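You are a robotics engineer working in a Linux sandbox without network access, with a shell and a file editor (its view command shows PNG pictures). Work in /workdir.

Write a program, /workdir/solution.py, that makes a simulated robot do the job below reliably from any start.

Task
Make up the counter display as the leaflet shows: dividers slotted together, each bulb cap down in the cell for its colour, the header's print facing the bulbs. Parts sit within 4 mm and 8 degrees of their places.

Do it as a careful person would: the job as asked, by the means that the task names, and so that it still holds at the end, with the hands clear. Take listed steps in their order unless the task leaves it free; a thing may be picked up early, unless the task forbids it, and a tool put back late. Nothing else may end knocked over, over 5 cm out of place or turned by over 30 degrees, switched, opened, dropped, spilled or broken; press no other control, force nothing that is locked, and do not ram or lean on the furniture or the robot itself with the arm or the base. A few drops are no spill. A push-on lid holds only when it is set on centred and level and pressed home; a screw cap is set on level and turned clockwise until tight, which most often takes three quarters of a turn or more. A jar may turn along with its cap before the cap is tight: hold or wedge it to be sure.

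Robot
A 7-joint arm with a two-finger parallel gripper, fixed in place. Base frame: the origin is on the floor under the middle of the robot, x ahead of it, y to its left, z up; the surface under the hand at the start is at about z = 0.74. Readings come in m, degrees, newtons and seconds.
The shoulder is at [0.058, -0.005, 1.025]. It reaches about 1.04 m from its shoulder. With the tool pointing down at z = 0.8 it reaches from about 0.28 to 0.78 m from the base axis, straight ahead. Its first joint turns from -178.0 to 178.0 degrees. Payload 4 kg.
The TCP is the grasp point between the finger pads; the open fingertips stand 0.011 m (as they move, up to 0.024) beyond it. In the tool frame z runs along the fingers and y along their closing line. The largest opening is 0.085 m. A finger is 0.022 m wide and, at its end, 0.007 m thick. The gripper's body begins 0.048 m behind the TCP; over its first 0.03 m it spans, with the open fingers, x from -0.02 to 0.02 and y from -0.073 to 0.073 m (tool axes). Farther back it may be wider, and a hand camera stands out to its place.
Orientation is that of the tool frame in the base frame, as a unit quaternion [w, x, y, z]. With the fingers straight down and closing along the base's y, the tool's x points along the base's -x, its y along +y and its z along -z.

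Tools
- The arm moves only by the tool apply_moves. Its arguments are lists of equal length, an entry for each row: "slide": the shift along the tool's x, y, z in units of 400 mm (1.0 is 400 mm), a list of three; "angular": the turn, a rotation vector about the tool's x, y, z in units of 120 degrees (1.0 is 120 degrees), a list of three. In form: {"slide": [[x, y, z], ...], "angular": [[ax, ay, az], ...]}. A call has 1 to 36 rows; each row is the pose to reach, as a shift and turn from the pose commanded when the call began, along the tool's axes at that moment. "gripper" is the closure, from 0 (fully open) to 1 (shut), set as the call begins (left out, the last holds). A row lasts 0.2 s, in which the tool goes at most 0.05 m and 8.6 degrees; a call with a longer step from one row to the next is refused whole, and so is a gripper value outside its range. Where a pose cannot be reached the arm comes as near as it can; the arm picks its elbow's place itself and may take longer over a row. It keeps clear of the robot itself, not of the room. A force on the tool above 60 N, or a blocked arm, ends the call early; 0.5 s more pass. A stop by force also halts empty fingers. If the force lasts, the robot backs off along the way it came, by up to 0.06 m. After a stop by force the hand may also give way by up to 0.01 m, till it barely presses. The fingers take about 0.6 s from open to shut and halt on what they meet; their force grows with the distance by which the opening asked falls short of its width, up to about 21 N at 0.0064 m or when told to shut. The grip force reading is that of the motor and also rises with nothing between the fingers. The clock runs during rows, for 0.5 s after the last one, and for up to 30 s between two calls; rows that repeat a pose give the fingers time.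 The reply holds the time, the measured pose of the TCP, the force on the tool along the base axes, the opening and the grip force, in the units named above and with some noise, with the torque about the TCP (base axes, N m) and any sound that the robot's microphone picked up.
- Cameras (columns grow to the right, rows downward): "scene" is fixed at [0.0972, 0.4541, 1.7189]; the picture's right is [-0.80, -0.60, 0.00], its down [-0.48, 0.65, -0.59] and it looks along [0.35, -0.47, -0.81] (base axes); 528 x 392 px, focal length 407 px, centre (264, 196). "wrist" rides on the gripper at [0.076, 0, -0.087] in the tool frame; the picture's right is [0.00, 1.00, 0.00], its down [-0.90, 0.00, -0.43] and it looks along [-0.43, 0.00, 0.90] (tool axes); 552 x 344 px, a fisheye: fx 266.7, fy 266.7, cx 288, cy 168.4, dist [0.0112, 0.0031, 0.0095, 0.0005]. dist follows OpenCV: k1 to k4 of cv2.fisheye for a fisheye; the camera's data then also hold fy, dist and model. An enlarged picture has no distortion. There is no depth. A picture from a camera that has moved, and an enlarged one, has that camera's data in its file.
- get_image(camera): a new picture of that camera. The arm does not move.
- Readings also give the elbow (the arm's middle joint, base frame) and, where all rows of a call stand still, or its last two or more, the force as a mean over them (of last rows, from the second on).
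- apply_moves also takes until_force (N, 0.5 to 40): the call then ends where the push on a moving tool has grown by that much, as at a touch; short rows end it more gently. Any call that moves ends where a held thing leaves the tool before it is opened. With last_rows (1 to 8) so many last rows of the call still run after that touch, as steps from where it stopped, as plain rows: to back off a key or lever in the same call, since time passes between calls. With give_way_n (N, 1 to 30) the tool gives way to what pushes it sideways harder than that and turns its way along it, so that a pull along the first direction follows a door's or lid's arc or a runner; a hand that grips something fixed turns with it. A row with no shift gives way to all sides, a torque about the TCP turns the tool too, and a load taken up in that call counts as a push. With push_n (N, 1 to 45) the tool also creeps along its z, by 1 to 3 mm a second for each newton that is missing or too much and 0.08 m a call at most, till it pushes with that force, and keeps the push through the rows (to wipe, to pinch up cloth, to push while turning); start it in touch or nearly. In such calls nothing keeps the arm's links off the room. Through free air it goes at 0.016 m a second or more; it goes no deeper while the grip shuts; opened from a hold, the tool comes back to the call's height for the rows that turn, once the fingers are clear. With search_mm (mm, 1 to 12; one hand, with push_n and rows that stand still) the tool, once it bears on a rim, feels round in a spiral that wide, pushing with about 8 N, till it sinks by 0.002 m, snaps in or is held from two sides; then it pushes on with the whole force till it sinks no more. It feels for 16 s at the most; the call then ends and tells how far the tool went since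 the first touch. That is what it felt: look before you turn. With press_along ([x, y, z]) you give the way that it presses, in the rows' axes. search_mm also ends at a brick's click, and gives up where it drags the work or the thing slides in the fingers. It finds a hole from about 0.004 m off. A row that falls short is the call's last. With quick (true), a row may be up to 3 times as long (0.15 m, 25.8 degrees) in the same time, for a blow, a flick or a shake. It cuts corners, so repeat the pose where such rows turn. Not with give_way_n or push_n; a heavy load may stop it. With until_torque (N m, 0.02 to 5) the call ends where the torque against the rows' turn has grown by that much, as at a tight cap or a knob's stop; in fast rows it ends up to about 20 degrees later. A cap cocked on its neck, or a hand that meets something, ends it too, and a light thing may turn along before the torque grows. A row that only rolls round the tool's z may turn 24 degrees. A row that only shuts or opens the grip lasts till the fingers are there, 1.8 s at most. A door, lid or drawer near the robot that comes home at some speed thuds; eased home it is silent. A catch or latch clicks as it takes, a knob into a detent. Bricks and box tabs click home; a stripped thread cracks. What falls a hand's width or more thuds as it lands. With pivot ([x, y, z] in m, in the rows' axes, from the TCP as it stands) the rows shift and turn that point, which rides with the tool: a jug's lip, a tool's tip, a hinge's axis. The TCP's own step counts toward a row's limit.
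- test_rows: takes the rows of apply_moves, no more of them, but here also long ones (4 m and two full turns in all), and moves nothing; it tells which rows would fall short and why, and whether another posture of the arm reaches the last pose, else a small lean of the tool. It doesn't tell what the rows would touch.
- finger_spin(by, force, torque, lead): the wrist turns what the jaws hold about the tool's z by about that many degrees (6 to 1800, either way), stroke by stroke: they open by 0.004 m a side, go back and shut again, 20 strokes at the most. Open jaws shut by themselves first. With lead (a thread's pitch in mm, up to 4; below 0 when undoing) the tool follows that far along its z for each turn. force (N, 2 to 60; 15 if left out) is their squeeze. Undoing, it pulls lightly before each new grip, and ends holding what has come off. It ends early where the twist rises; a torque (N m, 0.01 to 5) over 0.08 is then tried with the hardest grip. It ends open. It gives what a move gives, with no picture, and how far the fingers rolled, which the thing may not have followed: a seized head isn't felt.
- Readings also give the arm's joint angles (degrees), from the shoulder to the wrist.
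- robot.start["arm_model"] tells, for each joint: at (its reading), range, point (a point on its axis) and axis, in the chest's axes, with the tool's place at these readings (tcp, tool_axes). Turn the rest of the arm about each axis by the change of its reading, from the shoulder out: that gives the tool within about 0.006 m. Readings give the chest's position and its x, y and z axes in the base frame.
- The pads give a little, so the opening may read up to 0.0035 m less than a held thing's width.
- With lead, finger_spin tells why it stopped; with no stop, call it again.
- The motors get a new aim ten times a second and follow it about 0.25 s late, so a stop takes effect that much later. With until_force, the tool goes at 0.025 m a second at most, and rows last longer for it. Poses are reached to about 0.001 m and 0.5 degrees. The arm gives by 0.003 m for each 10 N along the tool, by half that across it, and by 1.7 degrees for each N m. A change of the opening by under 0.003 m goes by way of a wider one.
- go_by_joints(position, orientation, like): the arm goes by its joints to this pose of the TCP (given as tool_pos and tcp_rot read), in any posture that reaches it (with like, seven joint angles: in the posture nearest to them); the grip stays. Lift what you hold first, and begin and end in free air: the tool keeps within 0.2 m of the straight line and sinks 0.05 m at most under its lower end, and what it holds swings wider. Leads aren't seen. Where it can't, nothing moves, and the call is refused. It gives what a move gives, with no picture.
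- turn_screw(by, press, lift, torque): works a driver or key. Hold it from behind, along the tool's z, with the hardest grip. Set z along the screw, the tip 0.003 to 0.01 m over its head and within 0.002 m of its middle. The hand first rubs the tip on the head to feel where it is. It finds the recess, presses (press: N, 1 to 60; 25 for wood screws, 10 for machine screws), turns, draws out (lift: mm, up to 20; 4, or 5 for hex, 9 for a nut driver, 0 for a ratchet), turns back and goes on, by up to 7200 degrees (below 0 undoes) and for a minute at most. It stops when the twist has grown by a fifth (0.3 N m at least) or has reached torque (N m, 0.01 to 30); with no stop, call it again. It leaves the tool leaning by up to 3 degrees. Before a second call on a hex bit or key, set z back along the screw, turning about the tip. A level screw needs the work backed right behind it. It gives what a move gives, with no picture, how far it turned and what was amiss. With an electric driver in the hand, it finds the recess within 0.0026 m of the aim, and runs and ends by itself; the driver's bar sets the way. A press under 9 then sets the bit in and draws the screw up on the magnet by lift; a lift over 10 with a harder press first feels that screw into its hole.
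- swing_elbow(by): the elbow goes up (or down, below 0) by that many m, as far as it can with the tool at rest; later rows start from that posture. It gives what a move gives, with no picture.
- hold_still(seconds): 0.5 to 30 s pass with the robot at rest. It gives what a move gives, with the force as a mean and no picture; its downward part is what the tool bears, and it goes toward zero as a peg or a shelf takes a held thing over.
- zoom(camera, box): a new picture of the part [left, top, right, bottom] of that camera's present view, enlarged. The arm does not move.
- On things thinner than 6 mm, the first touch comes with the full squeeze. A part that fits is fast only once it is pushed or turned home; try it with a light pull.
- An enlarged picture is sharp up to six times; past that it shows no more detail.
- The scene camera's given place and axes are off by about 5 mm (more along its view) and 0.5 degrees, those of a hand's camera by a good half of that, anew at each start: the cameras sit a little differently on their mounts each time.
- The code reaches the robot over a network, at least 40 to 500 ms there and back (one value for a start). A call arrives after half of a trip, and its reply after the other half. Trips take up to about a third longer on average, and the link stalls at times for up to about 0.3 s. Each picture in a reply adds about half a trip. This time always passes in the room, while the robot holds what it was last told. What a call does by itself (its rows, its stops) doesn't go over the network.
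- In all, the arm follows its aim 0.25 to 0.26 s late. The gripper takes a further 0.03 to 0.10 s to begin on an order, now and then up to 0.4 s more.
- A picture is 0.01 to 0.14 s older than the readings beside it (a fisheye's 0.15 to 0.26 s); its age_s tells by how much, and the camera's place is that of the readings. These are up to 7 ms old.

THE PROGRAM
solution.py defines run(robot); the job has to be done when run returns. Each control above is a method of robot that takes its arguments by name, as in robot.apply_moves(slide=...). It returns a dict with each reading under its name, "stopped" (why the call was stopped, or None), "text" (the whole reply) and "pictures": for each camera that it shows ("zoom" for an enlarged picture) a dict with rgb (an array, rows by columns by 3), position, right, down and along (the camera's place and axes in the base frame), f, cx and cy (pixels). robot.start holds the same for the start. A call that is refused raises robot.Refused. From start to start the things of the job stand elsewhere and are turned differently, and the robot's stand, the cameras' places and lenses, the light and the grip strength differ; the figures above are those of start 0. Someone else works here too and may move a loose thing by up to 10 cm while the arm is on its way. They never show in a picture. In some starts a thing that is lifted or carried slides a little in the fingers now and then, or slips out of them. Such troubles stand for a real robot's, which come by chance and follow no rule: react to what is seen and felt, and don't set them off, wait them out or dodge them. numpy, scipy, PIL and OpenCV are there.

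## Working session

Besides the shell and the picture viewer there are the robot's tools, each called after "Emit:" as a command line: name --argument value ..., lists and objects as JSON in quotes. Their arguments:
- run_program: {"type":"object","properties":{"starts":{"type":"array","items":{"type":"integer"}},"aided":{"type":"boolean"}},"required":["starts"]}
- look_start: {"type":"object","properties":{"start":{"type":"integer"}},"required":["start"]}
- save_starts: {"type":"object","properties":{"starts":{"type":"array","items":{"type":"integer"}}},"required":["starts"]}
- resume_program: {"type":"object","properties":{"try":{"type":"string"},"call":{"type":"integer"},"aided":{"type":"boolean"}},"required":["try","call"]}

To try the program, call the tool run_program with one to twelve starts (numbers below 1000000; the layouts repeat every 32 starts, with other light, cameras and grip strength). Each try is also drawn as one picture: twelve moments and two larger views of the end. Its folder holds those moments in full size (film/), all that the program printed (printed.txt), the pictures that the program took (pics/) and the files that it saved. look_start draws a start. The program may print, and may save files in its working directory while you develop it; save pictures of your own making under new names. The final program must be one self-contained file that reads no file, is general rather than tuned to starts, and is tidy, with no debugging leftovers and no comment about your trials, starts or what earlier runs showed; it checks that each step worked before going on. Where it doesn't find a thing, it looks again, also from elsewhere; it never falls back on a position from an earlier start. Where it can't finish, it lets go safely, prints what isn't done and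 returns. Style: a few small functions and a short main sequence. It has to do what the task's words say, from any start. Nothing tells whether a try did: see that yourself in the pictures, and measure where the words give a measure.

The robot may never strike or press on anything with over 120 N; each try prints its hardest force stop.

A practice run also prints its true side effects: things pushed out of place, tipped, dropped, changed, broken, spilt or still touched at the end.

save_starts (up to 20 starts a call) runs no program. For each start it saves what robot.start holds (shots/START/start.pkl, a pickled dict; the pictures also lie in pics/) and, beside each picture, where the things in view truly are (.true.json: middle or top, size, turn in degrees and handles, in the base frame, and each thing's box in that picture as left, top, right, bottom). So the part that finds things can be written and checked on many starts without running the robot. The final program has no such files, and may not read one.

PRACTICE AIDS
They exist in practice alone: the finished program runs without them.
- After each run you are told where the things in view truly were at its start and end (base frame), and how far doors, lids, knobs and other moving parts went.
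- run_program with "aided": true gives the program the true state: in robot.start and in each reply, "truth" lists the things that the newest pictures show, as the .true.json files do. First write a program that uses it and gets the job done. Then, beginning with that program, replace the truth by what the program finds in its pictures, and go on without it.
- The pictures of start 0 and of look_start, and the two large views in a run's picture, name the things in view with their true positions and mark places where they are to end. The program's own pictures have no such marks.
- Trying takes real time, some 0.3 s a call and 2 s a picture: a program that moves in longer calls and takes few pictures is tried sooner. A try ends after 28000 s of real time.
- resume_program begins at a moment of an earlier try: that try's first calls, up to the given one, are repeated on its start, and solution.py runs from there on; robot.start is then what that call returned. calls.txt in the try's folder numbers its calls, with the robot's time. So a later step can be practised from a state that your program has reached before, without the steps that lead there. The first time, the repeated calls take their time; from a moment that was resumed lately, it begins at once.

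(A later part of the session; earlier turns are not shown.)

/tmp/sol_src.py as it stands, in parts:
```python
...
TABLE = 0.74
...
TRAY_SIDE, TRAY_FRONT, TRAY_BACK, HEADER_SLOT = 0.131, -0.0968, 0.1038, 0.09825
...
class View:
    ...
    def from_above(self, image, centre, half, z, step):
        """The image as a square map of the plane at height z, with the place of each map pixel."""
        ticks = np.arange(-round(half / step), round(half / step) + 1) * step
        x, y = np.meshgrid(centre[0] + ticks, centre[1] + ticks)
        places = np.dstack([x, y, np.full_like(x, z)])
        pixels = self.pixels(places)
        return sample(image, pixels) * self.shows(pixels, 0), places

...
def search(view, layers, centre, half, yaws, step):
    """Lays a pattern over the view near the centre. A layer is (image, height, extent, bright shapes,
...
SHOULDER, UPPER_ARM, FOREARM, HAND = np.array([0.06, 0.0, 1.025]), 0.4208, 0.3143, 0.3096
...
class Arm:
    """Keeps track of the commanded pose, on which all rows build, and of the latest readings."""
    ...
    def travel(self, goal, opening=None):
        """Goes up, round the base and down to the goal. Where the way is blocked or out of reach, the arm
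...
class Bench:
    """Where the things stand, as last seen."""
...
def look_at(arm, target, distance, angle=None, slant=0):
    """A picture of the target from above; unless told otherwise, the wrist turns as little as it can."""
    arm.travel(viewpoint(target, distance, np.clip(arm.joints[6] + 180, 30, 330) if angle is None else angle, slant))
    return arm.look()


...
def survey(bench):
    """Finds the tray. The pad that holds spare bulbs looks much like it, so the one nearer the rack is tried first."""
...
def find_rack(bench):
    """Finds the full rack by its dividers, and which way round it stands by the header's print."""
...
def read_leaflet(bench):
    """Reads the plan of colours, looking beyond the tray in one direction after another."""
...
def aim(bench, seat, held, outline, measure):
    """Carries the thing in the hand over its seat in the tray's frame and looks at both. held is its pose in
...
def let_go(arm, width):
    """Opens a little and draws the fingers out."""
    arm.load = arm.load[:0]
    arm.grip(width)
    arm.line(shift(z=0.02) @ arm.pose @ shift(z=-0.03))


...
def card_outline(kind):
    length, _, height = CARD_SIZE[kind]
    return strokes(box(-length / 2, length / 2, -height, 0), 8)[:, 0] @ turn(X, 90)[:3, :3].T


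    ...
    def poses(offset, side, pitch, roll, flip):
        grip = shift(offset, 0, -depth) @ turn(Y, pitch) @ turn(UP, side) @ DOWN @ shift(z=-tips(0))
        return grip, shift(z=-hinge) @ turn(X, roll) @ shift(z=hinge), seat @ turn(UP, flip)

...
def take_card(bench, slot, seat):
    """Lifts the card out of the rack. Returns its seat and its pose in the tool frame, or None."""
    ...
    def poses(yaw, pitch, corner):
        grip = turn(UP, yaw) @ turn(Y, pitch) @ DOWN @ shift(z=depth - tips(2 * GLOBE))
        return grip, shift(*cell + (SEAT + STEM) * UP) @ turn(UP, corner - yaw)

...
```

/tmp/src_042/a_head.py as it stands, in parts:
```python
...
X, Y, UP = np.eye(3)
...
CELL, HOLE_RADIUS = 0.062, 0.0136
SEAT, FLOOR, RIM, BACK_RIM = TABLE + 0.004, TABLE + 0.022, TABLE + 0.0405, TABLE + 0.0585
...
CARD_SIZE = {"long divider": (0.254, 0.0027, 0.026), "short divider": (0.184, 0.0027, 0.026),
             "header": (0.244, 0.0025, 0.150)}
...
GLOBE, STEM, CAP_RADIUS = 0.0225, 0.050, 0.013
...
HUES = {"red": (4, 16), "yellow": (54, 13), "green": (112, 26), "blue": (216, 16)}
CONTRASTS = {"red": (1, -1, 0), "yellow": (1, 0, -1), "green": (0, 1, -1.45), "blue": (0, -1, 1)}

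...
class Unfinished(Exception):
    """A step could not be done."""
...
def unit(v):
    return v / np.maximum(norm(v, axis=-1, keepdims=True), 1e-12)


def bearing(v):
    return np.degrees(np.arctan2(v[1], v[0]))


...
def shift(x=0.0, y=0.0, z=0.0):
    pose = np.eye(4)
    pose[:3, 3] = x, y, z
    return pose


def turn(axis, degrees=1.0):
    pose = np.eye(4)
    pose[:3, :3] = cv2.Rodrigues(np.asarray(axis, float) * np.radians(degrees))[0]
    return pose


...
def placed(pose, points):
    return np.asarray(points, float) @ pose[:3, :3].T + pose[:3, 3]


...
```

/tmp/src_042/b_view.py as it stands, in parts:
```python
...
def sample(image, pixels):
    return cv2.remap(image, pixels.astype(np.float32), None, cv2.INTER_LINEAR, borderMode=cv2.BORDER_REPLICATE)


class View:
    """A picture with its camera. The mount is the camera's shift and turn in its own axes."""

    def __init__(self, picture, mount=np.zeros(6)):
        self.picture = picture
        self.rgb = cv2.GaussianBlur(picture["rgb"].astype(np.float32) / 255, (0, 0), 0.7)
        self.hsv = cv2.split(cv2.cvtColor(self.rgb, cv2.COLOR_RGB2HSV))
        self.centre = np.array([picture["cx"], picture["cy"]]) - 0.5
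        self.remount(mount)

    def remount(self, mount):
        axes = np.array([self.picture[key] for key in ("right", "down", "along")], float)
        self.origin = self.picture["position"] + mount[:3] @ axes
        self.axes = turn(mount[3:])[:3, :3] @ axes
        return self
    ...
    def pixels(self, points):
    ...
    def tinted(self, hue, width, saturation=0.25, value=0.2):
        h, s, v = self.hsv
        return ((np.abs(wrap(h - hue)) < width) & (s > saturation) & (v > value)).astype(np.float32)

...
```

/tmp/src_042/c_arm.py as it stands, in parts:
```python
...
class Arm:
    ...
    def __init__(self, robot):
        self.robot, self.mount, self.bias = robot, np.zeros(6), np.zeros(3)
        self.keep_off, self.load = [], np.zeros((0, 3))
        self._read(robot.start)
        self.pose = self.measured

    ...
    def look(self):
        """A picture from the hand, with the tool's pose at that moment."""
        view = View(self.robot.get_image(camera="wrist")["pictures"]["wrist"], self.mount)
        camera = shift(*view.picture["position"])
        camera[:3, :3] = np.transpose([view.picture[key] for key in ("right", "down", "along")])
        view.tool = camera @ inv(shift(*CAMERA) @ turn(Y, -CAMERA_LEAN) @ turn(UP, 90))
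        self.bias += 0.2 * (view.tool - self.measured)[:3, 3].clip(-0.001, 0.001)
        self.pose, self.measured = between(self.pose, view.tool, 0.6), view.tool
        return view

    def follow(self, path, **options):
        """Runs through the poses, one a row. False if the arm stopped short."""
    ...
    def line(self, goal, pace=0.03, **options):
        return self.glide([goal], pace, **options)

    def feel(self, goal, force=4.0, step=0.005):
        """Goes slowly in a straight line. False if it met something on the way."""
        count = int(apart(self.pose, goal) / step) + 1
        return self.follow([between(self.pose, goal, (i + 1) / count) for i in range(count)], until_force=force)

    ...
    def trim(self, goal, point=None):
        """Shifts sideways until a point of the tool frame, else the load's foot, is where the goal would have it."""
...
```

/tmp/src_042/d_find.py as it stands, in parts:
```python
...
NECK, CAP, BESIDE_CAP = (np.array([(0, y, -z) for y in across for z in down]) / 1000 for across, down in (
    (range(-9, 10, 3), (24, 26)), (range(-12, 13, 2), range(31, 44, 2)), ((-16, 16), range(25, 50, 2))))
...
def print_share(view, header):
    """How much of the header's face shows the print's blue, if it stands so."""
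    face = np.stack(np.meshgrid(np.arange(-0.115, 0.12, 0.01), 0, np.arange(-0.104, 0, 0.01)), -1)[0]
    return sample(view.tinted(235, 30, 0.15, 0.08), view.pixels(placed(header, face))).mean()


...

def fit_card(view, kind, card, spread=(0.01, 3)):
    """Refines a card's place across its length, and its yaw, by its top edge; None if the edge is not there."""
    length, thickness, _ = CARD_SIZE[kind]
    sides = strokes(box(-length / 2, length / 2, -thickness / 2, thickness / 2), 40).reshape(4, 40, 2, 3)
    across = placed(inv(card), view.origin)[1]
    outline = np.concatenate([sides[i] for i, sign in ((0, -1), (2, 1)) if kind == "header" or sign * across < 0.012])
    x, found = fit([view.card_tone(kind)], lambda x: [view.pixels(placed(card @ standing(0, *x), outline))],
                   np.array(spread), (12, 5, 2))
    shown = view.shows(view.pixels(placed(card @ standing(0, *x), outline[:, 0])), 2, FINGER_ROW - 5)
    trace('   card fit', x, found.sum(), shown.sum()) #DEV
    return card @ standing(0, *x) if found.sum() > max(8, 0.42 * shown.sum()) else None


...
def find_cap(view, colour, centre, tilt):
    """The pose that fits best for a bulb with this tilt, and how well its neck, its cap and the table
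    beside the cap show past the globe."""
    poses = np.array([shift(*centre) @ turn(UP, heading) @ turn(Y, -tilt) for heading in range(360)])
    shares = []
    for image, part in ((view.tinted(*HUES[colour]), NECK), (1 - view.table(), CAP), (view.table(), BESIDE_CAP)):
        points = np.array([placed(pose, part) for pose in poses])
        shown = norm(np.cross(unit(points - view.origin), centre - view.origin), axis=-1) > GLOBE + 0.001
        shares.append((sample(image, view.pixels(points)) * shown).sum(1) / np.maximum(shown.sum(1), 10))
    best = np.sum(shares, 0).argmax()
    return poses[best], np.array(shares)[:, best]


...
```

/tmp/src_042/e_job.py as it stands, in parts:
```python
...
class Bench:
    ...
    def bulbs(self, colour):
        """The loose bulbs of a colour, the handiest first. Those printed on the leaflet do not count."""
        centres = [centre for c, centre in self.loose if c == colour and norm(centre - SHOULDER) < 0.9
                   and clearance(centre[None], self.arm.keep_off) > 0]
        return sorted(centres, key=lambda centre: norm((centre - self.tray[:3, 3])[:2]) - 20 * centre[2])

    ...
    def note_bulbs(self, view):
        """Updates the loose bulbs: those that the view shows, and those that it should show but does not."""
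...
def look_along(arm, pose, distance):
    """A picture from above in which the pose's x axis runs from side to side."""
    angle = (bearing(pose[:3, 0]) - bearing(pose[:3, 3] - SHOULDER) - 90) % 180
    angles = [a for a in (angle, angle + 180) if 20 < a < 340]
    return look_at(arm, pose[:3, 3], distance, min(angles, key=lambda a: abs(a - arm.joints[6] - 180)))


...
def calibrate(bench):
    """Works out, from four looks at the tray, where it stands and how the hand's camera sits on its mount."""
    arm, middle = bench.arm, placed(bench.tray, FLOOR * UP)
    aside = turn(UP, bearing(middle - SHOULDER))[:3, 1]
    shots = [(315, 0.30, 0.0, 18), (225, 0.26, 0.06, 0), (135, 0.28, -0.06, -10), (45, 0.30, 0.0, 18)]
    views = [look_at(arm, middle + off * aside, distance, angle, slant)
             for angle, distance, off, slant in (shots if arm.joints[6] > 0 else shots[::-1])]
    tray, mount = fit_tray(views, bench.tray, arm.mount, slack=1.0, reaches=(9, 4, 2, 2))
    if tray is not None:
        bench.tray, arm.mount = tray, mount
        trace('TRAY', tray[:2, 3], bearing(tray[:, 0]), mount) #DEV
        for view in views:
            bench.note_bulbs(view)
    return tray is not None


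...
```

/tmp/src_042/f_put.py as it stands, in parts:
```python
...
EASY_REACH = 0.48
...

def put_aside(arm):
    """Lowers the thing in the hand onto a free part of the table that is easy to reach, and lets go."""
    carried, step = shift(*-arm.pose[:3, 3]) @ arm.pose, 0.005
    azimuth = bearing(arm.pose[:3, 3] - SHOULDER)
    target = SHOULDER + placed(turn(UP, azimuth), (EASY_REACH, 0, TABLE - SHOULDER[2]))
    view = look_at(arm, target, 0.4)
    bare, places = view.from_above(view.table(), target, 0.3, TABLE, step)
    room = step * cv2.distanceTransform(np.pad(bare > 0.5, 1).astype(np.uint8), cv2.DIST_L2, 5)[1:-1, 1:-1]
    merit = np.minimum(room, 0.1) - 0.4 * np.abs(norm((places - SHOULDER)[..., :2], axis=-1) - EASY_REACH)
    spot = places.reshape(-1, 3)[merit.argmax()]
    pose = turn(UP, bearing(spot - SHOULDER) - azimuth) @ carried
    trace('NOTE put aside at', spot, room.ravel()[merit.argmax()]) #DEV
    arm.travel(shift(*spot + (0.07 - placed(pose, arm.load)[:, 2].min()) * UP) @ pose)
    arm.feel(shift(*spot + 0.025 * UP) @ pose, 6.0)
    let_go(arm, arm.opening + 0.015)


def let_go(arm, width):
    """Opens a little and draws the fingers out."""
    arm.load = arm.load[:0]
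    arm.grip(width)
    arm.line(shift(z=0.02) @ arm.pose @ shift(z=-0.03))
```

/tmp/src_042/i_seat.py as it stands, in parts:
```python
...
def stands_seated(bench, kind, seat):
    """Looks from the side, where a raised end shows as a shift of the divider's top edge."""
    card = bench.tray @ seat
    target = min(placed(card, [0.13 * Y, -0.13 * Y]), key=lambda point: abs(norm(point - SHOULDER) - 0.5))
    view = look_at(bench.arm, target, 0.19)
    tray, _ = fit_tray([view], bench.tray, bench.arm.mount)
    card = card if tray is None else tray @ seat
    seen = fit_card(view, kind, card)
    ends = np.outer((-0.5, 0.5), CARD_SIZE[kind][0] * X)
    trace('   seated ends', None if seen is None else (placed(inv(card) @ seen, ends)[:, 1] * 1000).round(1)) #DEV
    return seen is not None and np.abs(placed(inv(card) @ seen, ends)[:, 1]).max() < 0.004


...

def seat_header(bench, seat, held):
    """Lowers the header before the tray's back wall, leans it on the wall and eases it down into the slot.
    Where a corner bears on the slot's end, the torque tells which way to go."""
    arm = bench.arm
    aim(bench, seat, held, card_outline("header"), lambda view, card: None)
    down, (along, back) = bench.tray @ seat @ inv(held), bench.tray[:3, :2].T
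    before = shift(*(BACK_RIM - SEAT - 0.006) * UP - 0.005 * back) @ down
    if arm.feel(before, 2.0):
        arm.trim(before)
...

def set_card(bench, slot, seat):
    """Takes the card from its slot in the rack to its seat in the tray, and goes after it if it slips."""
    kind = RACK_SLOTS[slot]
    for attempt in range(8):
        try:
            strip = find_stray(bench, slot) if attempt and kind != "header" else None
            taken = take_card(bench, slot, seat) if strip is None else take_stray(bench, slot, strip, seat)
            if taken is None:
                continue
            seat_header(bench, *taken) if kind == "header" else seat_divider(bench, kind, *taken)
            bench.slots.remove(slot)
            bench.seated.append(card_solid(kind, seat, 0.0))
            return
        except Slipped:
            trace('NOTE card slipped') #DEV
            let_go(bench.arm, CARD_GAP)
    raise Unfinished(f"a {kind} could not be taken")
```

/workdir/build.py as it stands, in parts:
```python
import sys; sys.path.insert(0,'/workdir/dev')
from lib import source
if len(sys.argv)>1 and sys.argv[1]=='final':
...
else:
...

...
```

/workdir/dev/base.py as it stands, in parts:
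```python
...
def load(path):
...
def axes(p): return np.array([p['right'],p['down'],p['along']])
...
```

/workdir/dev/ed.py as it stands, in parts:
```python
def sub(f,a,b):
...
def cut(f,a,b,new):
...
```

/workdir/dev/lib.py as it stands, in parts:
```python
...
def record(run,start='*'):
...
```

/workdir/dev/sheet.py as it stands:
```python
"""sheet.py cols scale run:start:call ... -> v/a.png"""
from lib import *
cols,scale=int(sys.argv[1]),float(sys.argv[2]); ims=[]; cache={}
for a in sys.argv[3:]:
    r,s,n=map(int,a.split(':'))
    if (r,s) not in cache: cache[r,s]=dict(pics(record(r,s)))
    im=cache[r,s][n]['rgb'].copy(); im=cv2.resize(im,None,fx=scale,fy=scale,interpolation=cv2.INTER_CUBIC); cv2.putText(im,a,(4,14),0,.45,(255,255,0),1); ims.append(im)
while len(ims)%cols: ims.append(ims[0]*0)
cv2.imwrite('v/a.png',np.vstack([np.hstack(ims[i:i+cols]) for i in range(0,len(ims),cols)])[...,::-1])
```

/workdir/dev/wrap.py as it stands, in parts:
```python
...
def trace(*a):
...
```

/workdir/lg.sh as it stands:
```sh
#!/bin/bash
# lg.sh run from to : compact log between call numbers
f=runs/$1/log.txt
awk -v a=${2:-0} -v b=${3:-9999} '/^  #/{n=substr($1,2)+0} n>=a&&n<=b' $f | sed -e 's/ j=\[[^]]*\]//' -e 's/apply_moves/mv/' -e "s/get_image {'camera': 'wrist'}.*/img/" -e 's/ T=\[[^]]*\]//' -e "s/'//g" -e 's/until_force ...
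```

```bash
cd /workdir/dev && python - <<'E'
from lib import *
for d in sorted(glob.glob('/workdir/runs/*/log.txt')):
    L=open(d).read(); r,s=map(int,re.search(r'(\d+)_start(\d+)',d).groups())
    for m in re.finditer(r'seated ends (None|\[(.*?)\])',L):
        if m[2] is None or np.abs(np.array(m[2].split(),float)).max()>3:
            n=int(re.findall(r'  #(\d+)',L[:m.start()])[-1]); rec=record(r,s)
            T=[(t['centre'][2],t['tilt']) for t in rec[n][3].get('truth',[]) if 'divider' in t['name'] and t['centre'][2]>0.765]
            print(r,s,n,m[1],T)
E
```

```text
27 26 48 [-0.  -3.3] [(0.775, 0), (0.775, 0)]
33 39 47 [0.2 3.2] [(0.775, 0), (0.775, 0)]
33 39 92 [1.2 3.6] [(0.775, 0), (0.775, 0), (0.775, 0), (0.775, 3), (0.775, 1)]
38 50 94 [ 1.8 -4. ] [(0.775, 0), (0.775, 0), (0.775, 0), (0.775, 2), (0.775, 0)]
38 76 36 [4.7 5.1] [(0.775, 0)]
42 110 61 [ 0.7 -3.8] [(0.775, 0), (0.775, 0), (0.775, 0)]
42 120 30 [ 0.8 -5.1] [(0.775, 0)]
42 120 42 [11.6 -0.9] [(0.784, 4)]
```

```bash
cd /workdir/dev && cat > t_fall.py <<'E'
from lib import *
for r in map(int,sys.argv[1:]):
  for d in sorted(glob.glob(f'/workdir/runs/{r:03d}*/rec.pkl')):
    f=open(d,'rb'); seen=[]; up=[]; out=[]
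    while True:
        try: x=pickle.load(f)
        except EOFError: break
        for t in x[3].get('truth',[]):
            if 'bulb' not in t['name']: continue
            c=np.array(t['centre'])
            if t['tilt']>30 and c[2]<0.79 and all(np.linalg.norm(c-s)>0.02 for s in seen):
                seen.append(c); was=[(n,u.round(3).tolist()) for n,nm,u in up if nm==t['name'] and np.linalg.norm(u-c)<0.07][-1:]
                out.append(f"#{x[0]} {t['name'][:5]} {t['centre']} tilt {t['tilt']} was {was}")
            elif t['tilt']<10 and c[2]<0.785: up.append((x[0],t['name'],c))
    if out: print(d.split('/')[-2],out)
E
python t_fall.py 33 38 42
```

```text
033_start32 ['#317 red p [0.326, -0.32, 0.759] tilt 76 was []']
033_start33 ['#0 yello [0.357, -0.594, 0.759] tilt 76 was []', '#220 yello [0.356, -0.593, 0.789] tilt 76 was []', '#224 yello [0.039, -0.466, 0.759] tilt 76 was []', '#235 yello [0.038, -0.466, 0.789] tilt 76 was []']
033_start39 ['#189 red p [0.25, -0.279, 0.759] tilt 77 was [(188, [0.264, -0.224, 0.776])]', '#201 red p [0.25, -0.279, 0.789] tilt 77 was [(188, [0.264, -0.224, 0.776])]']
038_start65 ['#0 yello [0.357, -0.594, 0.759] tilt 76 was []']
038_start72 ['#268 blue  [0.541, -0.393, 0.785] tilt 151 was [(267, [0.509, -0.413, 0.776])]', '#269 blue  [0.571, -0.374, 0.771] tilt 68 was []', '#270 blue  [0.585, -0.365, 0.759] tilt 76 was []']
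042_start110 ['#245 green [0.417, 0.101, 0.759] tilt 76 was []', '#256 green [0.417, 0.102, 0.789] tilt 77 was []']
042_start120 ['#142 green [0.541, 0.068, 0.759] tilt 76 was [(141, [0.526, 0.102, 0.776])]', '#149 green [0.664, 0.37, 0.759] tilt 76 was [(148, [0.677, 0.33, 0.776])]', '#159 green [0.662, 0.369, 0.786] tilt 76 was [(148, [0.677, 0.33, 0.776])]', '#163 green [0.546, -0.029, 0.759] tilt 76 was []', '#193 green [0.531, 0.087, 0.759] tilt 76 was [(192, [0.514, 0.135, 0.776])]', '#193 green [0.485, 0.16, 0.759] tilt 77 was [(192, [0.514, 0.135, 0.776])]', '#193 red p [0.409, 0.141, 0.759] tilt 77 was [(192, [0.447, 0.153, 0.776])]']
042_start97 ['#0 yello [0.357, -0.594, 0.759] tilt 76 was []', '#233 yello [0.039, -0.472, 0.759] tilt 77 was []']
```

```bash
cd /workdir && ./lg.sh 042_start112 214 268 170 | grep -v "tray fit\|globe\|held" | cut -c1-150 | awk '!/ mv /||/uf|gripper/' | head -70; ./lg.sh 042_start120 146 151 200
```

```text
  #215 img
   seated miss [ 0.1 -0.1  0. ]
  #217 img
   cap 76 0.7827 True 0.0 1.0 0.5
   cap 50 0.7827 True 0.0 0.87 1.0
GRIP (195, 0, 45) 3.3171554113818384
  #218 mv {gripper: 0.247, rows: 19} t=429.4 p=[0.5054, 0.3714, 0.858] F=[-0.8, 0.4, 0.0] w=0.0641 g=0.0  
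  #219 img
   low look miss [ 0.2  1.4 -0.6] z 0.7857
  #220 mv {uf: 4.0, rows: 12} t=432.8 p=[0.5028, 0.3704, 0.7997] F=[-0.8, -0.4, 0.7] w=0.0641 g=0.0  
  #221 mv {gripper: 1.0, rows: 1} t=434.3 p=[0.5028, 0.3704, 0.7999] F=[-0.3, 0.3, -0.7] w=0.0448 g=21.8  
  #224 img
NOTE put aside at [0.3886 0.3525 0.74  ] 0.055999994
  #226 mv {uf: 6.0, rows: 22} t=445.4 p=[0.389, 0.3533, 0.799] F=[0.8, 0.0, -0.1] w=0.0448 g=21.6 stopped in row 18: force; the commanded pose now lie
  #227 mv {gripper: 0.296, rows: 1} t=446.4 p=[0.3892, 0.3533, 0.7992] F=[-0.6, 0.4, 0.4] w=0.0605 g=0.1  
  #230 img
  #232 img
   cap 76 0.7906 False 0.07 1.0 0.0
   cap 50 0.7906 False 0.0 1.0 0.0
GRIP (255, 0, 45) 0.45792286923456516
  #233 mv {gripper: 0.247, rows: 8} t=458.6 p=[0.4924, 0.2478, 0.8677] F=[0.7, 0.3, -0.3] w=0.0646 g=0.0  
  #234 img
   low look miss [ 0.2 -0.1  0. ] z 0.794
   TRUE bulb err mm [0.4 0.4 0. ] tilt 0 yaw -45.0
  #235 mv {uf: 4.0, rows: 12} t=461.9 p=[0.4934, 0.2465, 0.8082] F=[0.7, 0.8, 0.6] w=0.0646 g=0.1  
  #236 mv {gripper: 1.0, rows: 1} t=463.7 p=[0.4934, 0.2469, 0.8084] F=[-0.3, 1.3, -0.4] w=0.0448 g=21.2  
  #239 img
  #240 mv {uf: 4.0, rows: 13} t=473.0 p=[0.192, 0.348, 0.8294] F=[-0.5, 0.8, -0.9] w=0.0448 g=22.0  
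  #241 mv {uf: 5.0, rows: 9} t=475.6 p=[0.1927, 0.3473, 0.8084] F=[0.4, 0.4, 0.9] w=0.0448 g=22.2 stopped in row 9: force; the commanded pose now lies
   short of seat 0.001061573811616645
  #242 mv {gripper: 0.412, rows: 1} t=476.7 p=[0.1928, 0.3475, 0.8088] F=[0.1, 0.5, 1.0] w=0.0504 g=0.7  
  #244 img
   seated miss [-0.6 -0.7  0.2]
  #246 img
GRIP (345, 48, 315) 73.90001834870532
  #247 mv {gripper: 0.247, rows: 19} t=487.9 p=[0.3679, 0.3066, 0.972] F=[0.5, 0.1, -0.7] w=0.0638 g=0.1  
  #248 mv {gripper: 0.247, rows: 17} t=492.3 p=[0.3652, 0.3045, 0.8257] F=[0.1, -1.1, 0.1] w=0.0638 g=0.2  
  #249 img
NOTE lying bulb at [0.377 0.341 0.762] cap toward 50
   low look miss [0.5 0.6 1. ] z 0.7625
  #250 mv {uf: 4.0, rows: 13} t=495.8 p=[0.3767, 0.3347, 0.776] F=[0.1, -0.2, 0.6] w=0.0638 g=0.0  
  #251 mv {gripper: 1.0, rows: 1} t=497.4 p=[0.3765, 0.3344, 0.7757] F=[-0.3, 0.6, -0.3] w=0.0445 g=22.6  
  #255 img
  #256 mv {uf: 4.0, rows: 13} t=512.2 p=[0.2337, 0.5364, 0.8251] F=[0.0, 0.5, 0.3] w=0.0445 g=21.6  
  #258 mv {uf: 5.0, rows: 9} t=515.2 p=[0.2328, 0.5373, 0.8136] F=[-0.1, -0.2, 0.1] w=0.0445 g=21.7 stopped in row 6: force; the commanded pose now li
   short of seat 0.009581323049110413
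NOTE pressed 0 0
  #260 mv {gripper: 0.412, rows: 1} t=518.0 p=[0.2329, 0.5373, 0.8023] F=[1.2, 0.4, 0.2] w=0.0506 g=0.1  
  #262 img
   seated miss [-0.6  0.  -0.2]
  #264 img
GRIP (180, -56, 135) 114.18633326331621
  #265 mv {gripper: 0.247, rows: 11} t=533.4 p=[0.2524, 0.226, 0.8334] F=[0.8, -0.6, 0.6] w=0.0645 g=0.1  
  #266 img
NOTE lying bulb at [0.275 0.216 0.762] cap toward -27
   low look miss [-0.1 -0.1  0. ] z 0.7625
  #267 mv {uf: 4.0, rows: 13} t=537.0 p=[0.2701, 0.218, 0.775] F=[-0.7, 0.0, -1.2] w=0.0645 g=0.0  
  #268 mv {gripper: 1.0, rows: 1} t=538.7 p=[0.27, 0.2179, 0.7747] F=[-0.1, 0.1, 0.4] w=0.0449 g=22.0  
  #146 img
  #147 mv {rows: 10} t=288.4 p=[0.6964, 0.3128, 0.921] F=[-0.1, -0.1, 0.3] w=0.0604 g=0.2  
  #148 img
   cap 76 0.7872 True 0.06 0.93 0.42
   cap 50 0.7872 True 0.1 0.86 0.44
GRIP (330, 0, 45) 0.7544326654964133
  #149 mv {gripper: 0.247, rows: 5} t=291.6 p=[0.6786, 0.3293, 0.8635] F=[0.0, -0.1, -0.2] w=0.0644 g=0.0  heard: thud
  #150 img
   globe 0.0625
   low look miss None z 0.79
  #151 mv {rows: 5} t=293.4 p=[0.697, 0.3088, 0.9213] F=[-0.7, -0.2, 0.4] w=0.0644 g=0.0  
```

```bash
cd /workdir && python dev/sheet.py 2 1.2 42:112:217 42:112:219 42:112:224 42:112:230 42:112:246 42:112:264
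```

```text
(no output)
```

View /workdir/v/a.png

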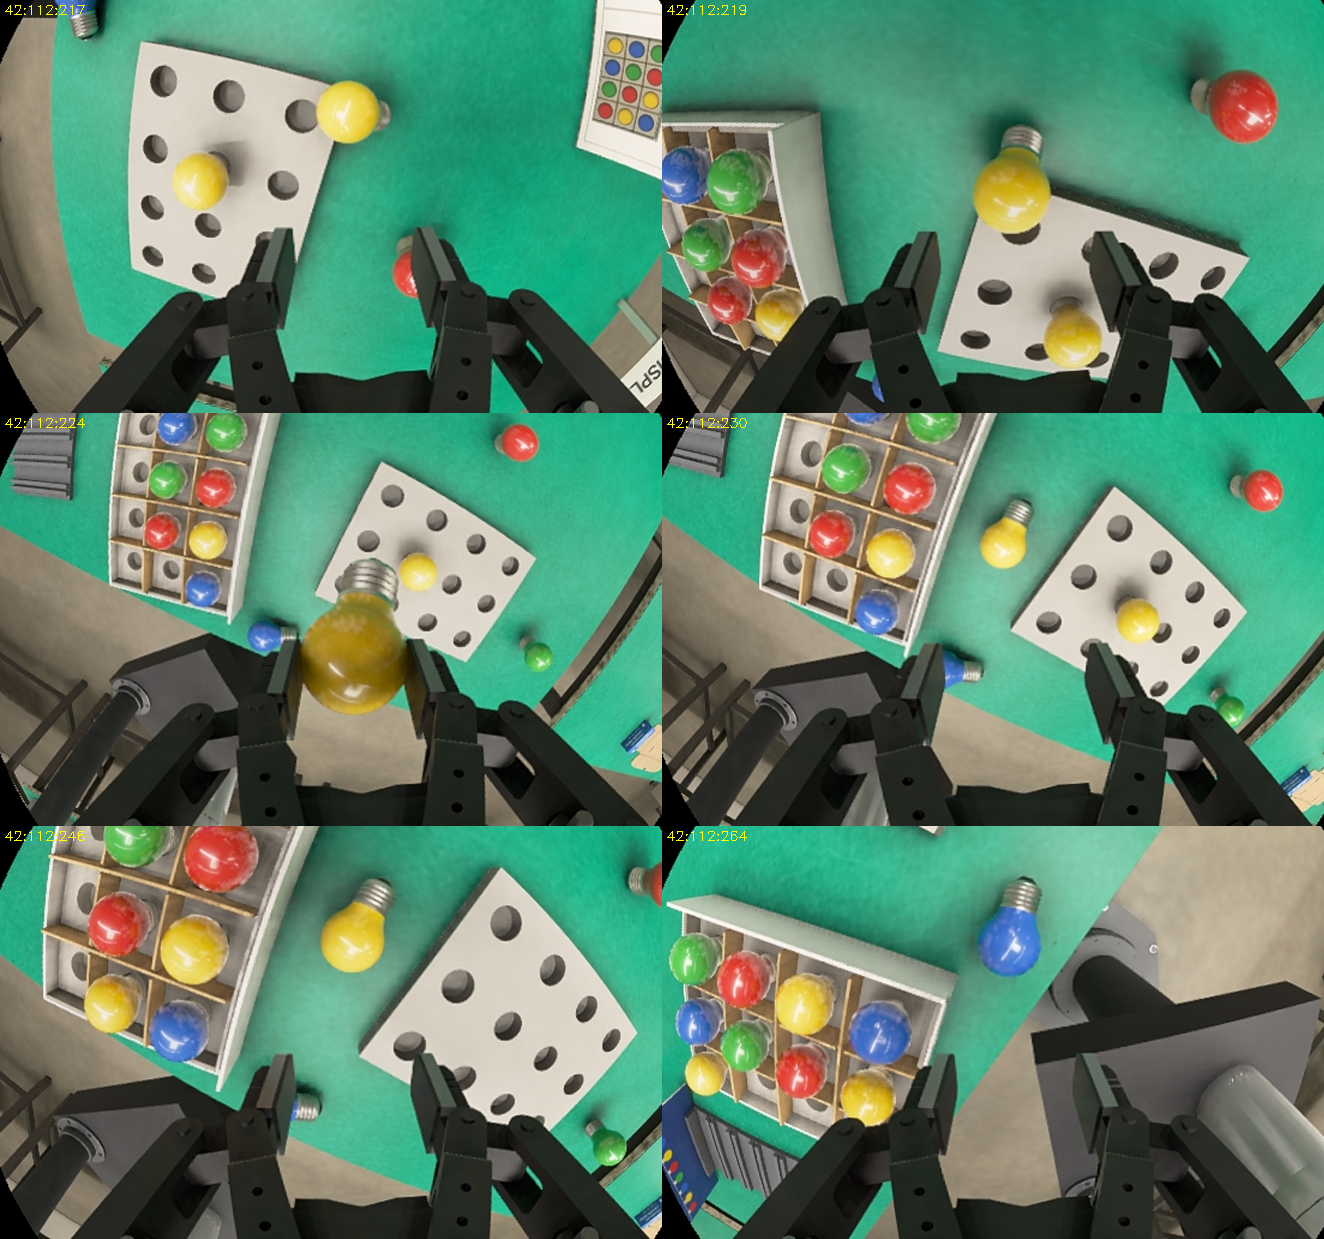

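```bash
cd /workdir && cat dev/ed.py && python - <<'E'
import sys; sys.path.insert(0,'/workdir/dev')
from ed import sub,cut
sub('src/b_view.py','''    """A picture with its camera. The mount is the camera's shift and turn in its own axes."""

    def __init__(self, picture, mount=np.zeros(6)):
        self.picture = picture
        self.rgb = cv2.GaussianBlur(picture["rgb"].astype(np.float32) / 255, (0, 0), 0.7)
''','''    """A picture with its camera. The mount is the camera's shift and turn in its own axes; the gains undo its cast."""

    def __init__(self, picture, mount=np.zeros(6), gains=1.0):
        self.picture = picture
        self.rgb = cv2.GaussianBlur(np.float32(picture["rgb"] / 255 * gains), (0, 0), 0.7)
''')
sub('src/c_arm.py','''        self.robot, self.mount, self.bias = robot, np.zeros(6), np.zeros(3)
''','''        self.robot, self.mount, self.gains, self.bias = robot, np.zeros(6), np.ones(3), np.zeros(3)
''')
sub('src/c_arm.py','''["pictures"]["wrist"], self.mount)''','''["pictures"]["wrist"], self.mount, self.gains)''')
sub('src/a_head.py','''CONTRASTS = ''','''TRAY_TINT = (1.04, 1.0, 0.93)  # the tray's cream, in the light that the hues are given for
CONTRASTS = ''')
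sub('src/d_find.py','''def fit_card(view''','''def colour_gains(views, tray):
    """Gains that give the empty tray's floor its true tint, from the parts of it that are not overexposed."""
    floor = np.stack(np.meshgrid(np.linspace(-0.12, 0.12, 61), np.linspace(-0.09, 0.09, 46), FLOOR), -1)[:, :, 0]
    colours = np.concatenate([sample(view.rgb, view.pixels(placed(tray, floor))).reshape(-1, 3) for view in views])
    colours = colours[colours.max(1) < 0.97] + 1e-3
    return TRAY_TINT / np.median(colours / colours[:, 1:2], 0)


def fit_card(view''')
sub('src/e_job.py','''    """Works out, from four looks at the tray, where it stands and how the hand's camera sits on its mount."""''',
'''    """Works out, from four looks at the tray, where it stands, and the mount and the cast of the hand's camera."""''')
sub('src/e_job.py','''        bench.tray, arm.mount = tray, mount
        trace('TRAY', tray[:2, 3], bearing(tray[:, 0]), mount) #DEV
        for view in views:
            bench.note_bulbs(view)
''','''        bench.tray, arm.mount, arm.gains = tray, mount, colour_gains(views, tray)
        trace('TRAY', tray[:2, 3], bearing(tray[:, 0]), mount, arm.gains) #DEV
        for view in views:
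            bench.note_bulbs(View(view.picture, mount, arm.gains))
''')
sub('src/d_find.py','''    """The pose that fits best for a bulb with this tilt, and how well its neck, its cap and the table
    beside the cap show past the globe."""''','''    """The pose that fits best for a bulb with this tilt, and how well these show past the globe: its colour on
    the neck, less that beside the cap; the cap; the table beside the cap."""''')
sub('src/d_find.py','''    shares = []
    for image, part in ((view.tinted(*HUES[colour]), NECK), (1 - view.table(), CAP), (view.table(), BESIDE_CAP)):
        points = np.array([placed(pose, part) for pose in poses])
        shown = norm(np.cross(unit(points - view.origin), centre - view.origin), axis=-1) > GLOBE + 0.001
        shares.append((sample(image, view.pixels(points)) * shown).sum(1) / np.maximum(shown.sum(1), 10))
    best = np.sum(shares, 0).argmax()
    return poses[best], np.array(shares)[:, best]
''','''
    def share(image, part):
        points = np.array([placed(pose, part) for pose in poses])
        shown = norm(np.cross(unit(points - view.origin), centre - view.origin), axis=-1) > GLOBE + 0.001
        return (sample(image, view.pixels(points)) * shown).sum(1) / np.maximum(shown.sum(1), 10)

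    tint, table = view.tinted(*HUES[colour]), view.table()
    shares = np.c_[share(tint, NECK) - share(tint, BESIDE_CAP), share(1 - table, CAP), share(table, BESIDE_CAP)]
    best = shares.sum(1).argmax()
    return poses[best], shares[best]
''')
sub('src/i_seat.py','''[:, 1]).max() < 0.004''','''[:, 1]).max() < 0.007''')
cut('src/i_seat.py','def seat_header','def set_card','''def ease_header_in(bench, seat, held):
    """Lowers the header before the tray's back wall, leans it on the wall and eases it down into the slot. Where a
    corner bears on the slot's end, the moment about the bottom edge tells which way to go. True once it is down."""
    arm, (along, back) = bench.arm, bench.tray[:3, :2].T
    down = bench.tray @ seat @ inv(held)
    lever = down[:3, 3] - placed(bench.tray @ seat, -CARD_SIZE["header"][2] * UP)
    before = shift(*(BACK_RIM - SEAT - 0.006) * UP - 0.005 * back) @ down
    if not arm.feel(before, 2.5):
        return False
    arm.trim(before)
    arm.line(shift(*0.009 * back) @ arm.pose, 0.003)
    for _ in range(40):
        offset = (arm.measured - down)[:3, 3]
        if offset[2] < 0.024 or abs(offset @ along) > 0.015:
            break
        arm.follow([shift(z=-0.002) @ arm.pose] * 3)
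        moment = (arm.torque + np.cross(lever, arm.force)) @ back
        trace('   header at', ((arm.measured - down)[:3, 3] @ bench.tray[:3, :3] * 1000).round(1), arm.force, round(moment, 2)) #DEV
        if arm.force[2] > 5 or (arm.force[2] > 1.5 and abs(moment) > 0.22):
            trace('NOTE header sidestep', np.sign(moment)) #DEV
            lifted = shift(z=0.004) @ arm.pose
            arm.follow([lifted] + [shift(*0.004 * np.sign(moment) * along) @ lifted] * 2)
    arm.feel(shift(z=-0.028) @ arm.pose)
    trace('   short of seat', arm.measured[2, 3] - down[2, 3]) #DEV
    return arm.measured[2, 3] - down[2, 3] < 0.012


def seat_header(bench, seat, held):
    """Puts the header in the hand into its slot, and checks that its print shows behind the bulbs."""
    arm = bench.arm
    for _ in range(4):
        aim(bench, seat, held, card_outline("header"), lambda view, card: None)
        if ease_header_in(bench, seat, held):
            let_go(arm, 0.013)
            view = look_along(arm, bench.tray @ shift(0, -CELL, FLOOR) @ turn(UP, 90), 0.36)
            trace('NOTE header print', print_share(view, bench.tray @ seat)) #DEV
            if print_share(view, bench.tray @ seat) < 0.2:
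                raise Unfinished("the header's print is not seen behind the bulbs")
            return
        arm.line(shift(z=0.04) @ arm.pose, 0.01)
    raise Unfinished("the header would not go in")


''')
E
grep -n "def ease_header_in" -B3 src/i_seat.py; grep -n "def set_card" -B4 src/i_seat.py; grep -h "'until_force': 2.0" runs/0{27,33,38,42}*/log.txt | grep -c stopped; grep -h "'until_force': 2.0" runs/0{27,33,38,42}*/log.txt | wc -l; cat dev/x_header.py
```

```text
def sub(f,a,b):
    f='/workdir/'+(f if '/' in f else 'src/'+f); t=open(f).read(); assert t.count(a)==1,(f,a,t.count(a)); open(f,'w').write(t.replace(a,b))
def cut(f,a,b,new):
    f='/workdir/'+(f if '/' in f else 'src/'+f); t=open(f).read(); assert t.count(a)==1,(f,a,t.count(a)); i=t.index(a); j=t.index(b,i+1) if b else len(t); open(f,'w').write(t[:i]+new+t[j:])
32-    raise Unfinished(f"a {kind} would not go in")
33-
34-
35:def ease_header_in(bench, seat, held):
74-        arm.line(shift(z=0.04) @ arm.pose, 0.01)
75-    raise Unfinished("the header would not go in")
76-
77-
78:def set_card(bench, slot, seat):
0
34


def run(robot):
    bench = Bench(Arm(robot))
    survey(bench); read_leaflet(bench); find_rack(bench); bench.filled=12
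    seat=shift(0, HEADER_SLOT, SEAT + CARD_SIZE["header"][2])
    held,place=take_card(bench,0.125,seat)
    k=int(abs(robot.start['tool_pos'][0])*1e4)%2
    err=(0.007,-0.011)[k]; print('err',err)
    print(put_header(bench,place,held@shift(err)))
    let_go(bench.arm,0.013)
    look_at(bench.arm,placed(bench.tray,RIM*UP),0.45); t=DEV.truth('tray')[0]; T=inv(standing(*t['centre'][:2],t['yaw'])@shift(0,-0.0039))
    for h in DEV.truth('header'): print(h['name'],(placed(T,h['centre'])*1000).round(1),h['tilt'],h['yaw']-t['yaw'])
```

```bash
cd /workdir && python - <<'E'
import sys; sys.path.insert(0,'/workdir/dev')
from ed import sub,cut
cut('src/f_put.py','def put_aside','def let_go','''def free_spot(arm):
    """Looks for a roomy place on the table that is easy to reach: near the hand, else farther to either side."""
    step, spots = 0.005, []
    for azimuth in bearing(arm.pose[:3, 3] - SHOULDER) + np.array([0, -25, 25]):
        target = SHOULDER + placed(turn(UP, azimuth), (EASY_REACH, 0, TABLE - SHOULDER[2]))
        view = look_at(arm, target, 0.4)
        bare, places = view.from_above(view.table(), target, 0.3, TABLE, step)
        room = step * cv2.distanceTransform(np.pad(bare > 0.5, 1).astype(np.uint8), cv2.DIST_L2, 5)[1:-1, 1:-1]
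        merit = np.minimum(room, 0.09) - 2.5 * (norm((places - SHOULDER)[..., :2], axis=-1) - EASY_REACH) ** 2
        spots.append((merit.max(), places.reshape(-1, 3)[merit.argmax()]))
        trace('NOTE free spot', spots[-1], room.ravel()[merit.argmax()]) #DEV
        if merit.max() > 0.055:
            break
    return max(spots, key=lambda entry: entry[0])[1]


def put_aside(arm):
    """Lowers the thing in the hand onto a free part of the table, and lets go."""
    carried = turn(UP, -bearing(arm.pose[:3, 3] - SHOULDER)) @ shift(*-arm.pose[:3, 3]) @ arm.pose
    spot = free_spot(arm)
    pose = turn(UP, bearing(spot - SHOULDER)) @ carried
    arm.travel(shift(*spot + (0.07 - placed(pose, arm.load)[:, 2].min()) * UP) @ pose)
    arm.feel(shift(*spot + 0.025 * UP) @ pose, 6.0)
    let_go(arm, arm.opening + 0.015)


''')
E
cat > dev/x_header.py <<'E'


def run(robot):
    bench = Bench(Arm(robot)); arm=bench.arm
    survey(bench); read_leaflet(bench); find_rack(bench)
    seat=shift(0, HEADER_SLOT, SEAT + CARD_SIZE["header"][2])
    place,held=take_card(bench,0.125,seat)
    for err,tilt in ((0,0),(0.005,0),(-0.005,0),(0,3),(0.01,0),(0,-3),(-0.01,0),(0.003,0)):
        h=held@shift(err)@turn(Y,tilt); n=DEV.REC.n
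        aim(bench, seat, h, card_outline("header"), lambda view, card: None)
        ok=ease_header_in(bench,seat,h); print(err,tilt,ok,DEV.REC.n-n,((arm.measured-bench.tray@seat@inv(held))[:3,3]@bench.tray[:3,:3]*1000).round(1))
        arm.line(shift(z=0.06) @ arm.pose, 0.01)
    seat_header(bench,seat,held)
E
python build.py dev/x_header.py
```

```text
1505 lines
```

Emit:
run_program --starts '[97,122,65,120]' --aided true

```text
start 97: the program ran to its end; ended at 421 s after 238 calls; force stops 0; side effects: none; picture: runs/043_start97/film.png
truly, at the start (base frame, m): display tray middle [0.584, -0.193, 0.769], turned -137.0 degrees; long divider middle [0.819, -0.028, 0.761], turned -126.0 degrees; long divider middle [0.853, -0.052, 0.761], turned -126.0 degrees; short divider middle [0.716, 0.045, 0.761], turned -126.0 degrees; short divider middle [0.75, 0.021, 0.761], turned -126.0 degrees; short divider middle [0.784, -0.004, 0.761], turned -126.0 degrees; header card middle [0.885, -0.075, 0.823], turned -126.0 degrees; yellow party bulb middle [0.357, -0.594, 0.759], turned -121.0 degrees; blue party bulb middle [0.586, -0.585, 0.776], turned 75.0 degrees; green party bulb middle [0.228, -0.3, 0.776], turned 5.0 degrees; red party bulb middle [0.442, -0.388, 0.78], turned -135.0 degrees; blue party bulb middle [0.538, -0.439, 0.776], turned -121.0 degrees; green party bulb middle [0.126, -0.406, 0.776], turned -52.0 degrees; red party bulb middle [0.406, -0.487, 0.776], turned -164.0 degrees; yellow party bulb middle [0.359, -0.16, 0.776], turned -160.0 degrees; green party bulb middle [0.158, -0.504, 0.776], turned 48.0 degrees
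truly, at the end (base frame, m): display tray middle [0.598, -0.214, 0.769], turned -133.0 degrees; long divider middle [0.819, -0.028, 0.761], turned -126.0 degrees; long divider middle [0.853, -0.052, 0.761], turned -126.0 degrees; short divider middle [0.716, 0.045, 0.761], turned -126.0 degrees; short divider middle [0.75, 0.021, 0.761], turned -126.0 degrees; short divider middle [0.784, -0.004, 0.761], turned -126.0 degrees; header card middle [0.669, -0.277, 0.819], turned -133.0 degrees; yellow party bulb middle [0.357, -0.594, 0.759], turned -121.0 degrees; blue party bulb middle [0.586, -0.585, 0.776], turned 75.0 degrees; green party bulb middle [0.228, -0.3, 0.776], turned 5.0 degrees; red party bulb middle [0.442, -0.388, 0.78], turned -135.0 degrees; blue party bulb middle [0.538, -0.439, 0.776], turned -121.0 degrees; green party bulb middle [0.126, -0.406, 0.776], turned -52.0 degrees; red party bulb middle [0.406, -0.487, 0.776], turned -164.0 degrees; yellow party bulb middle [0.359, -0.16, 0.776], turned -160.0 degrees; green party bulb middle [0.158, -0.504, 0.776], turned 48.0 degrees
0 0 True 19 [0.2 4.  1. ]
0.005 0 True 21 [-0.7  3.8  1.3]
-0.005 0 True 21 [1.3 3.4 1.1]
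0 3 True 27 [-11.2   4.6   8. ]
0.01 0 True 23 [-3.4  4.   1.3]
0 -3 True 26 [6.9 2.7 6.4]
-0.01 0 True 27 [-1.8  3.4  1.1]
0.003 0 True 18 [-2.9  4.2  1.4]
calls 238 real s 329

start 122: the program ran to its end; ended at 420 s after 244 calls; force stops 0; side effects: none; picture: runs/043_start122/film.png
truly, at the start (base frame, m): display tray middle [0.387, 0.393, 0.769], turned 135.0 degrees; long divider middle [0.224, 0.657, 0.761], turned -19.0 degrees; long divider middle [0.238, 0.697, 0.761], turned -19.0 degrees; short divider middle [0.183, 0.538, 0.761], turned -19.0 degrees; short divider middle [0.196, 0.578, 0.761], turned -19.0 degrees; short divider middle [0.21, 0.618, 0.761], turned -19.0 degrees; header card middle [0.251, 0.734, 0.823], turned -19.0 degrees; yellow party bulb middle [0.661, 0.449, 0.776], turned -130.0 degrees; blue party bulb middle [0.469, 0.102, 0.776], turned 177.0 degrees; green party bulb middle [0.732, 0.169, 0.78], turned -45.0 degrees; red party bulb middle [0.791, 0.264, 0.776], turned 24.0 degrees; blue party bulb middle [0.393, 0.143, 0.776], turned -64.0 degrees; green party bulb middle [0.568, 0.042, 0.776], turned -16.0 degrees; red party bulb middle [0.526, 0.552, 0.776], turned -51.0 degrees; yellow party bulb middle [0.735, 0.332, 0.776], turned -147.0 degrees; green party bulb middle [0.644, 0.082, 0.78], turned -45.0 degrees
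truly, at the end (base frame, m): display tray middle [0.364, 0.371, 0.769], turned 136.0 degrees; long divider middle [0.224, 0.658, 0.761], turned -19.0 degrees; long divider middle [0.238, 0.697, 0.761], turned -19.0 degrees; short divider middle [0.183, 0.538, 0.761], turned -19.0 degrees; short divider middle [0.196, 0.578, 0.761], turned -19.0 degrees; short divider middle [0.21, 0.618, 0.761], turned -19.0 degrees; header card middle [0.297, 0.302, 0.819], turned 136.0 degrees; yellow party bulb middle [0.661, 0.449, 0.776], turned -130.0 degrees; blue party bulb middle [0.469, 0.102, 0.776], turned 177.0 degrees; green party bulb middle [0.732, 0.169, 0.78], turned -45.0 degrees; red party bulb middle [0.791, 0.264, 0.776], turned 24.0 degrees; blue party bulb middle [0.393, 0.143, 0.776], turned -64.0 degrees; green party bulb middle [0.568, 0.042, 0.776], turned -16.0 degrees; red party bulb middle [0.526, 0.552, 0.776], turned -51.0 degrees; yellow party bulb middle [0.735, 0.332, 0.776], turned -147.0 degrees; green party bulb middle [0.644, 0.082, 0.78], turned -45.0 degrees
0 0 True 20 [0.4 3.9 0.4]
0.005 0 True 22 [-1.8  4.4  0.2]
-0.005 0 True 22 [1.3 2.8 0.2]
0 3 True 24 [-8.6  3.8  5.5]
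0.01 0 True 26 [-2.1  4.1  0.2]
0 -3 True 24 [8.6 3.9 7.2]
-0.01 0 True 27 [-1.9  3.5  0.2]
0.003 0 True 24 [-3.5  3.4  3.5]
calls 244 real s 317

start 65: the program ran to its end; ended at 384 s after 240 calls; force stops 0; side effects: none; picture: runs/043_start65/film.png
truly, at the start (base frame, m): display tray middle [0.584, -0.193, 0.769], turned -137.0 degrees; long divider middle [0.819, -0.028, 0.761], turned -126.0 degrees; long divider middle [0.853, -0.052, 0.761], turned -126.0 degrees; short divider middle [0.716, 0.045, 0.761], turned -126.0 degrees; short divider middle [0.75, 0.021, 0.761], turned -126.0 degrees; short divider middle [0.784, -0.003, 0.761], turned -126.0 degrees; header card middle [0.885, -0.075, 0.823], turned -126.0 degrees; yellow party bulb middle [0.357, -0.594, 0.759], turned -121.0 degrees; blue party bulb middle [0.586, -0.584, 0.776], turned 75.0 degrees; green party bulb middle [0.228, -0.3, 0.776], turned 5.0 degrees; red party bulb middle [0.442, -0.388, 0.78], turned -135.0 degrees; blue party bulb middle [0.538, -0.439, 0.776], turned -121.0 degrees; green party bulb middle [0.126, -0.406, 0.776], turned -52.0 degrees; red party bulb middle [0.406, -0.487, 0.776], turned -164.0 degrees; yellow party bulb middle [0.359, -0.16, 0.776], turned -160.0 degrees; green party bulb middle [0.159, -0.504, 0.776], turned 48.0 degrees
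truly, at the end (base frame, m): display tray middle [0.589, -0.202, 0.769], turned -136.0 degrees; long divider middle [0.819, -0.028, 0.761], turned -126.0 degrees; long divider middle [0.853, -0.052, 0.761], turned -126.0 degrees; short divider middle [0.716, 0.045, 0.761], turned -126.0 degrees; short divider middle [0.75, 0.021, 0.761], turned -126.0 degrees; short divider middle [0.784, -0.003, 0.761], turned -126.0 degrees; header card middle [0.656, -0.271, 0.819], turned -136.0 degrees; yellow party bulb middle [0.357, -0.594, 0.759], turned -121.0 degrees; blue party bulb middle [0.586, -0.584, 0.776], turned 75.0 degrees; green party bulb middle [0.228, -0.3, 0.776], turned 5.0 degrees; red party bulb middle [0.442, -0.388, 0.78], turned -135.0 degrees; blue party bulb middle [0.538, -0.439, 0.776], turned -121.0 degrees; green party bulb middle [0.126, -0.406, 0.776], turned -52.0 degrees; red party bulb middle [0.406, -0.487, 0.776], turned -164.0 degrees; yellow party bulb middle [0.359, -0.16, 0.776], turned -160.0 degrees; green party bulb middle [0.159, -0.504, 0.776], turned 48.0 degrees
0 0 True 18 [-0.3  3.7  2.3]
0.005 0 True 21 [-0.3  3.   2.2]
-0.005 0 True 28 [1.2 2.5 2.5]
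0 3 True 25 [-9.   4.1  7.7]
0.01 0 True 28 [1.4 4.1 3.4]
0 -3 True 25 [6.5 3.7 7.6]
-0.01 0 True 22 [-5.   4.2  9.6]
0.003 0 True 18 [-3.   3.2  3.3]
calls 240 real s 307

start 120: the program ran to its end; ended at 335 s after 237 calls; force stops 0; side effects: none; picture: runs/043_start120/film.png
truly, at the start (base frame, m): display tray middle [0.303, 0.515, 0.769], turned -45.0 degrees; long divider middle [0.045, 0.735, 0.761], turned -30.0 degrees; long divider middle [0.066, 0.772, 0.761], turned -30.0 degrees; short divider middle [-0.019, 0.626, 0.761], turned -30.0 degrees; short divider middle [0.003, 0.663, 0.761], turned -30.0 degrees; short divider middle [0.024, 0.699, 0.761], turned -30.0 degrees; header card middle [0.086, 0.806, 0.823], turned -30.0 degrees; yellow party bulb middle [0.715, 0.412, 0.776], turned 109.0 degrees; blue party bulb middle [0.381, 0.238, 0.776], turned -25.0 degrees; green party bulb middle [0.53, 0.572, 0.776], turned 18.0 degrees; red party bulb middle [0.625, 0.275, 0.78], turned -49.0 degrees; blue party bulb middle [0.619, 0.446, 0.776], turned -131.0 degrees; green party bulb middle [0.561, 0.493, 0.776], turned -38.0 degrees; red party bulb middle [0.447, 0.153, 0.776], turned -166.0 degrees; yellow party bulb middle [0.159, 0.441, 0.776], turned 141.0 degrees; green party bulb middle [0.677, 0.33, 0.776], turned 124.0 degrees
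truly, at the end (base frame, m): display tray middle [0.314, 0.526, 0.769], turned -44.0 degrees; long divider middle [0.045, 0.735, 0.761], turned -30.0 degrees; long divider middle [0.066, 0.772, 0.761], turned -30.0 degrees; short divider middle [-0.019, 0.626, 0.761], turned -30.0 degrees; short divider middle [0.003, 0.663, 0.761], turned -30.0 degrees; short divider middle [0.024, 0.699, 0.761], turned -30.0 degrees; header card middle [0.379, 0.595, 0.819], turned -44.0 degrees; yellow party bulb middle [0.715, 0.412, 0.776], turned 109.0 degrees; blue party bulb middle [0.381, 0.238, 0.776], turned -25.0 degrees; green party bulb middle [0.53, 0.572, 0.776], turned 18.0 degrees; red party bulb middle [0.625, 0.275, 0.78], turned -49.0 degrees; blue party bulb middle [0.619, 0.446, 0.776], turned -131.0 degrees; green party bulb middle [0.561, 0.493, 0.776], turned -38.0 degrees; red party bulb middle [0.447, 0.153, 0.776], turned -166.0 degrees; yellow party bulb middle [0.159, 0.441, 0.776], turned 141.0 degrees; green party bulb middle [0.677, 0.33, 0.776], turned 124.0 degrees
0 0 True 18 [-1.2  4.4  0.9]
0.005 0 True 17 [-4.9  3.7  0.7]
-0.005 0 True 25 [-4.3  1.7  1.6]
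0 3 True 28 [-13.8   3.3   8.6]
0.01 0 True 24 [-2.9  4.2  1.4]
0 -3 True 24 [8.2 4.4 6.8]
-0.01 0 True 27 [-3.   4.   2.4]
0.003 0 True 19 [-2.9  4.   1.3]
calls 237 real s 280
```

```bash
cd /workdir && python build.py
```

```text
1492 lines
```

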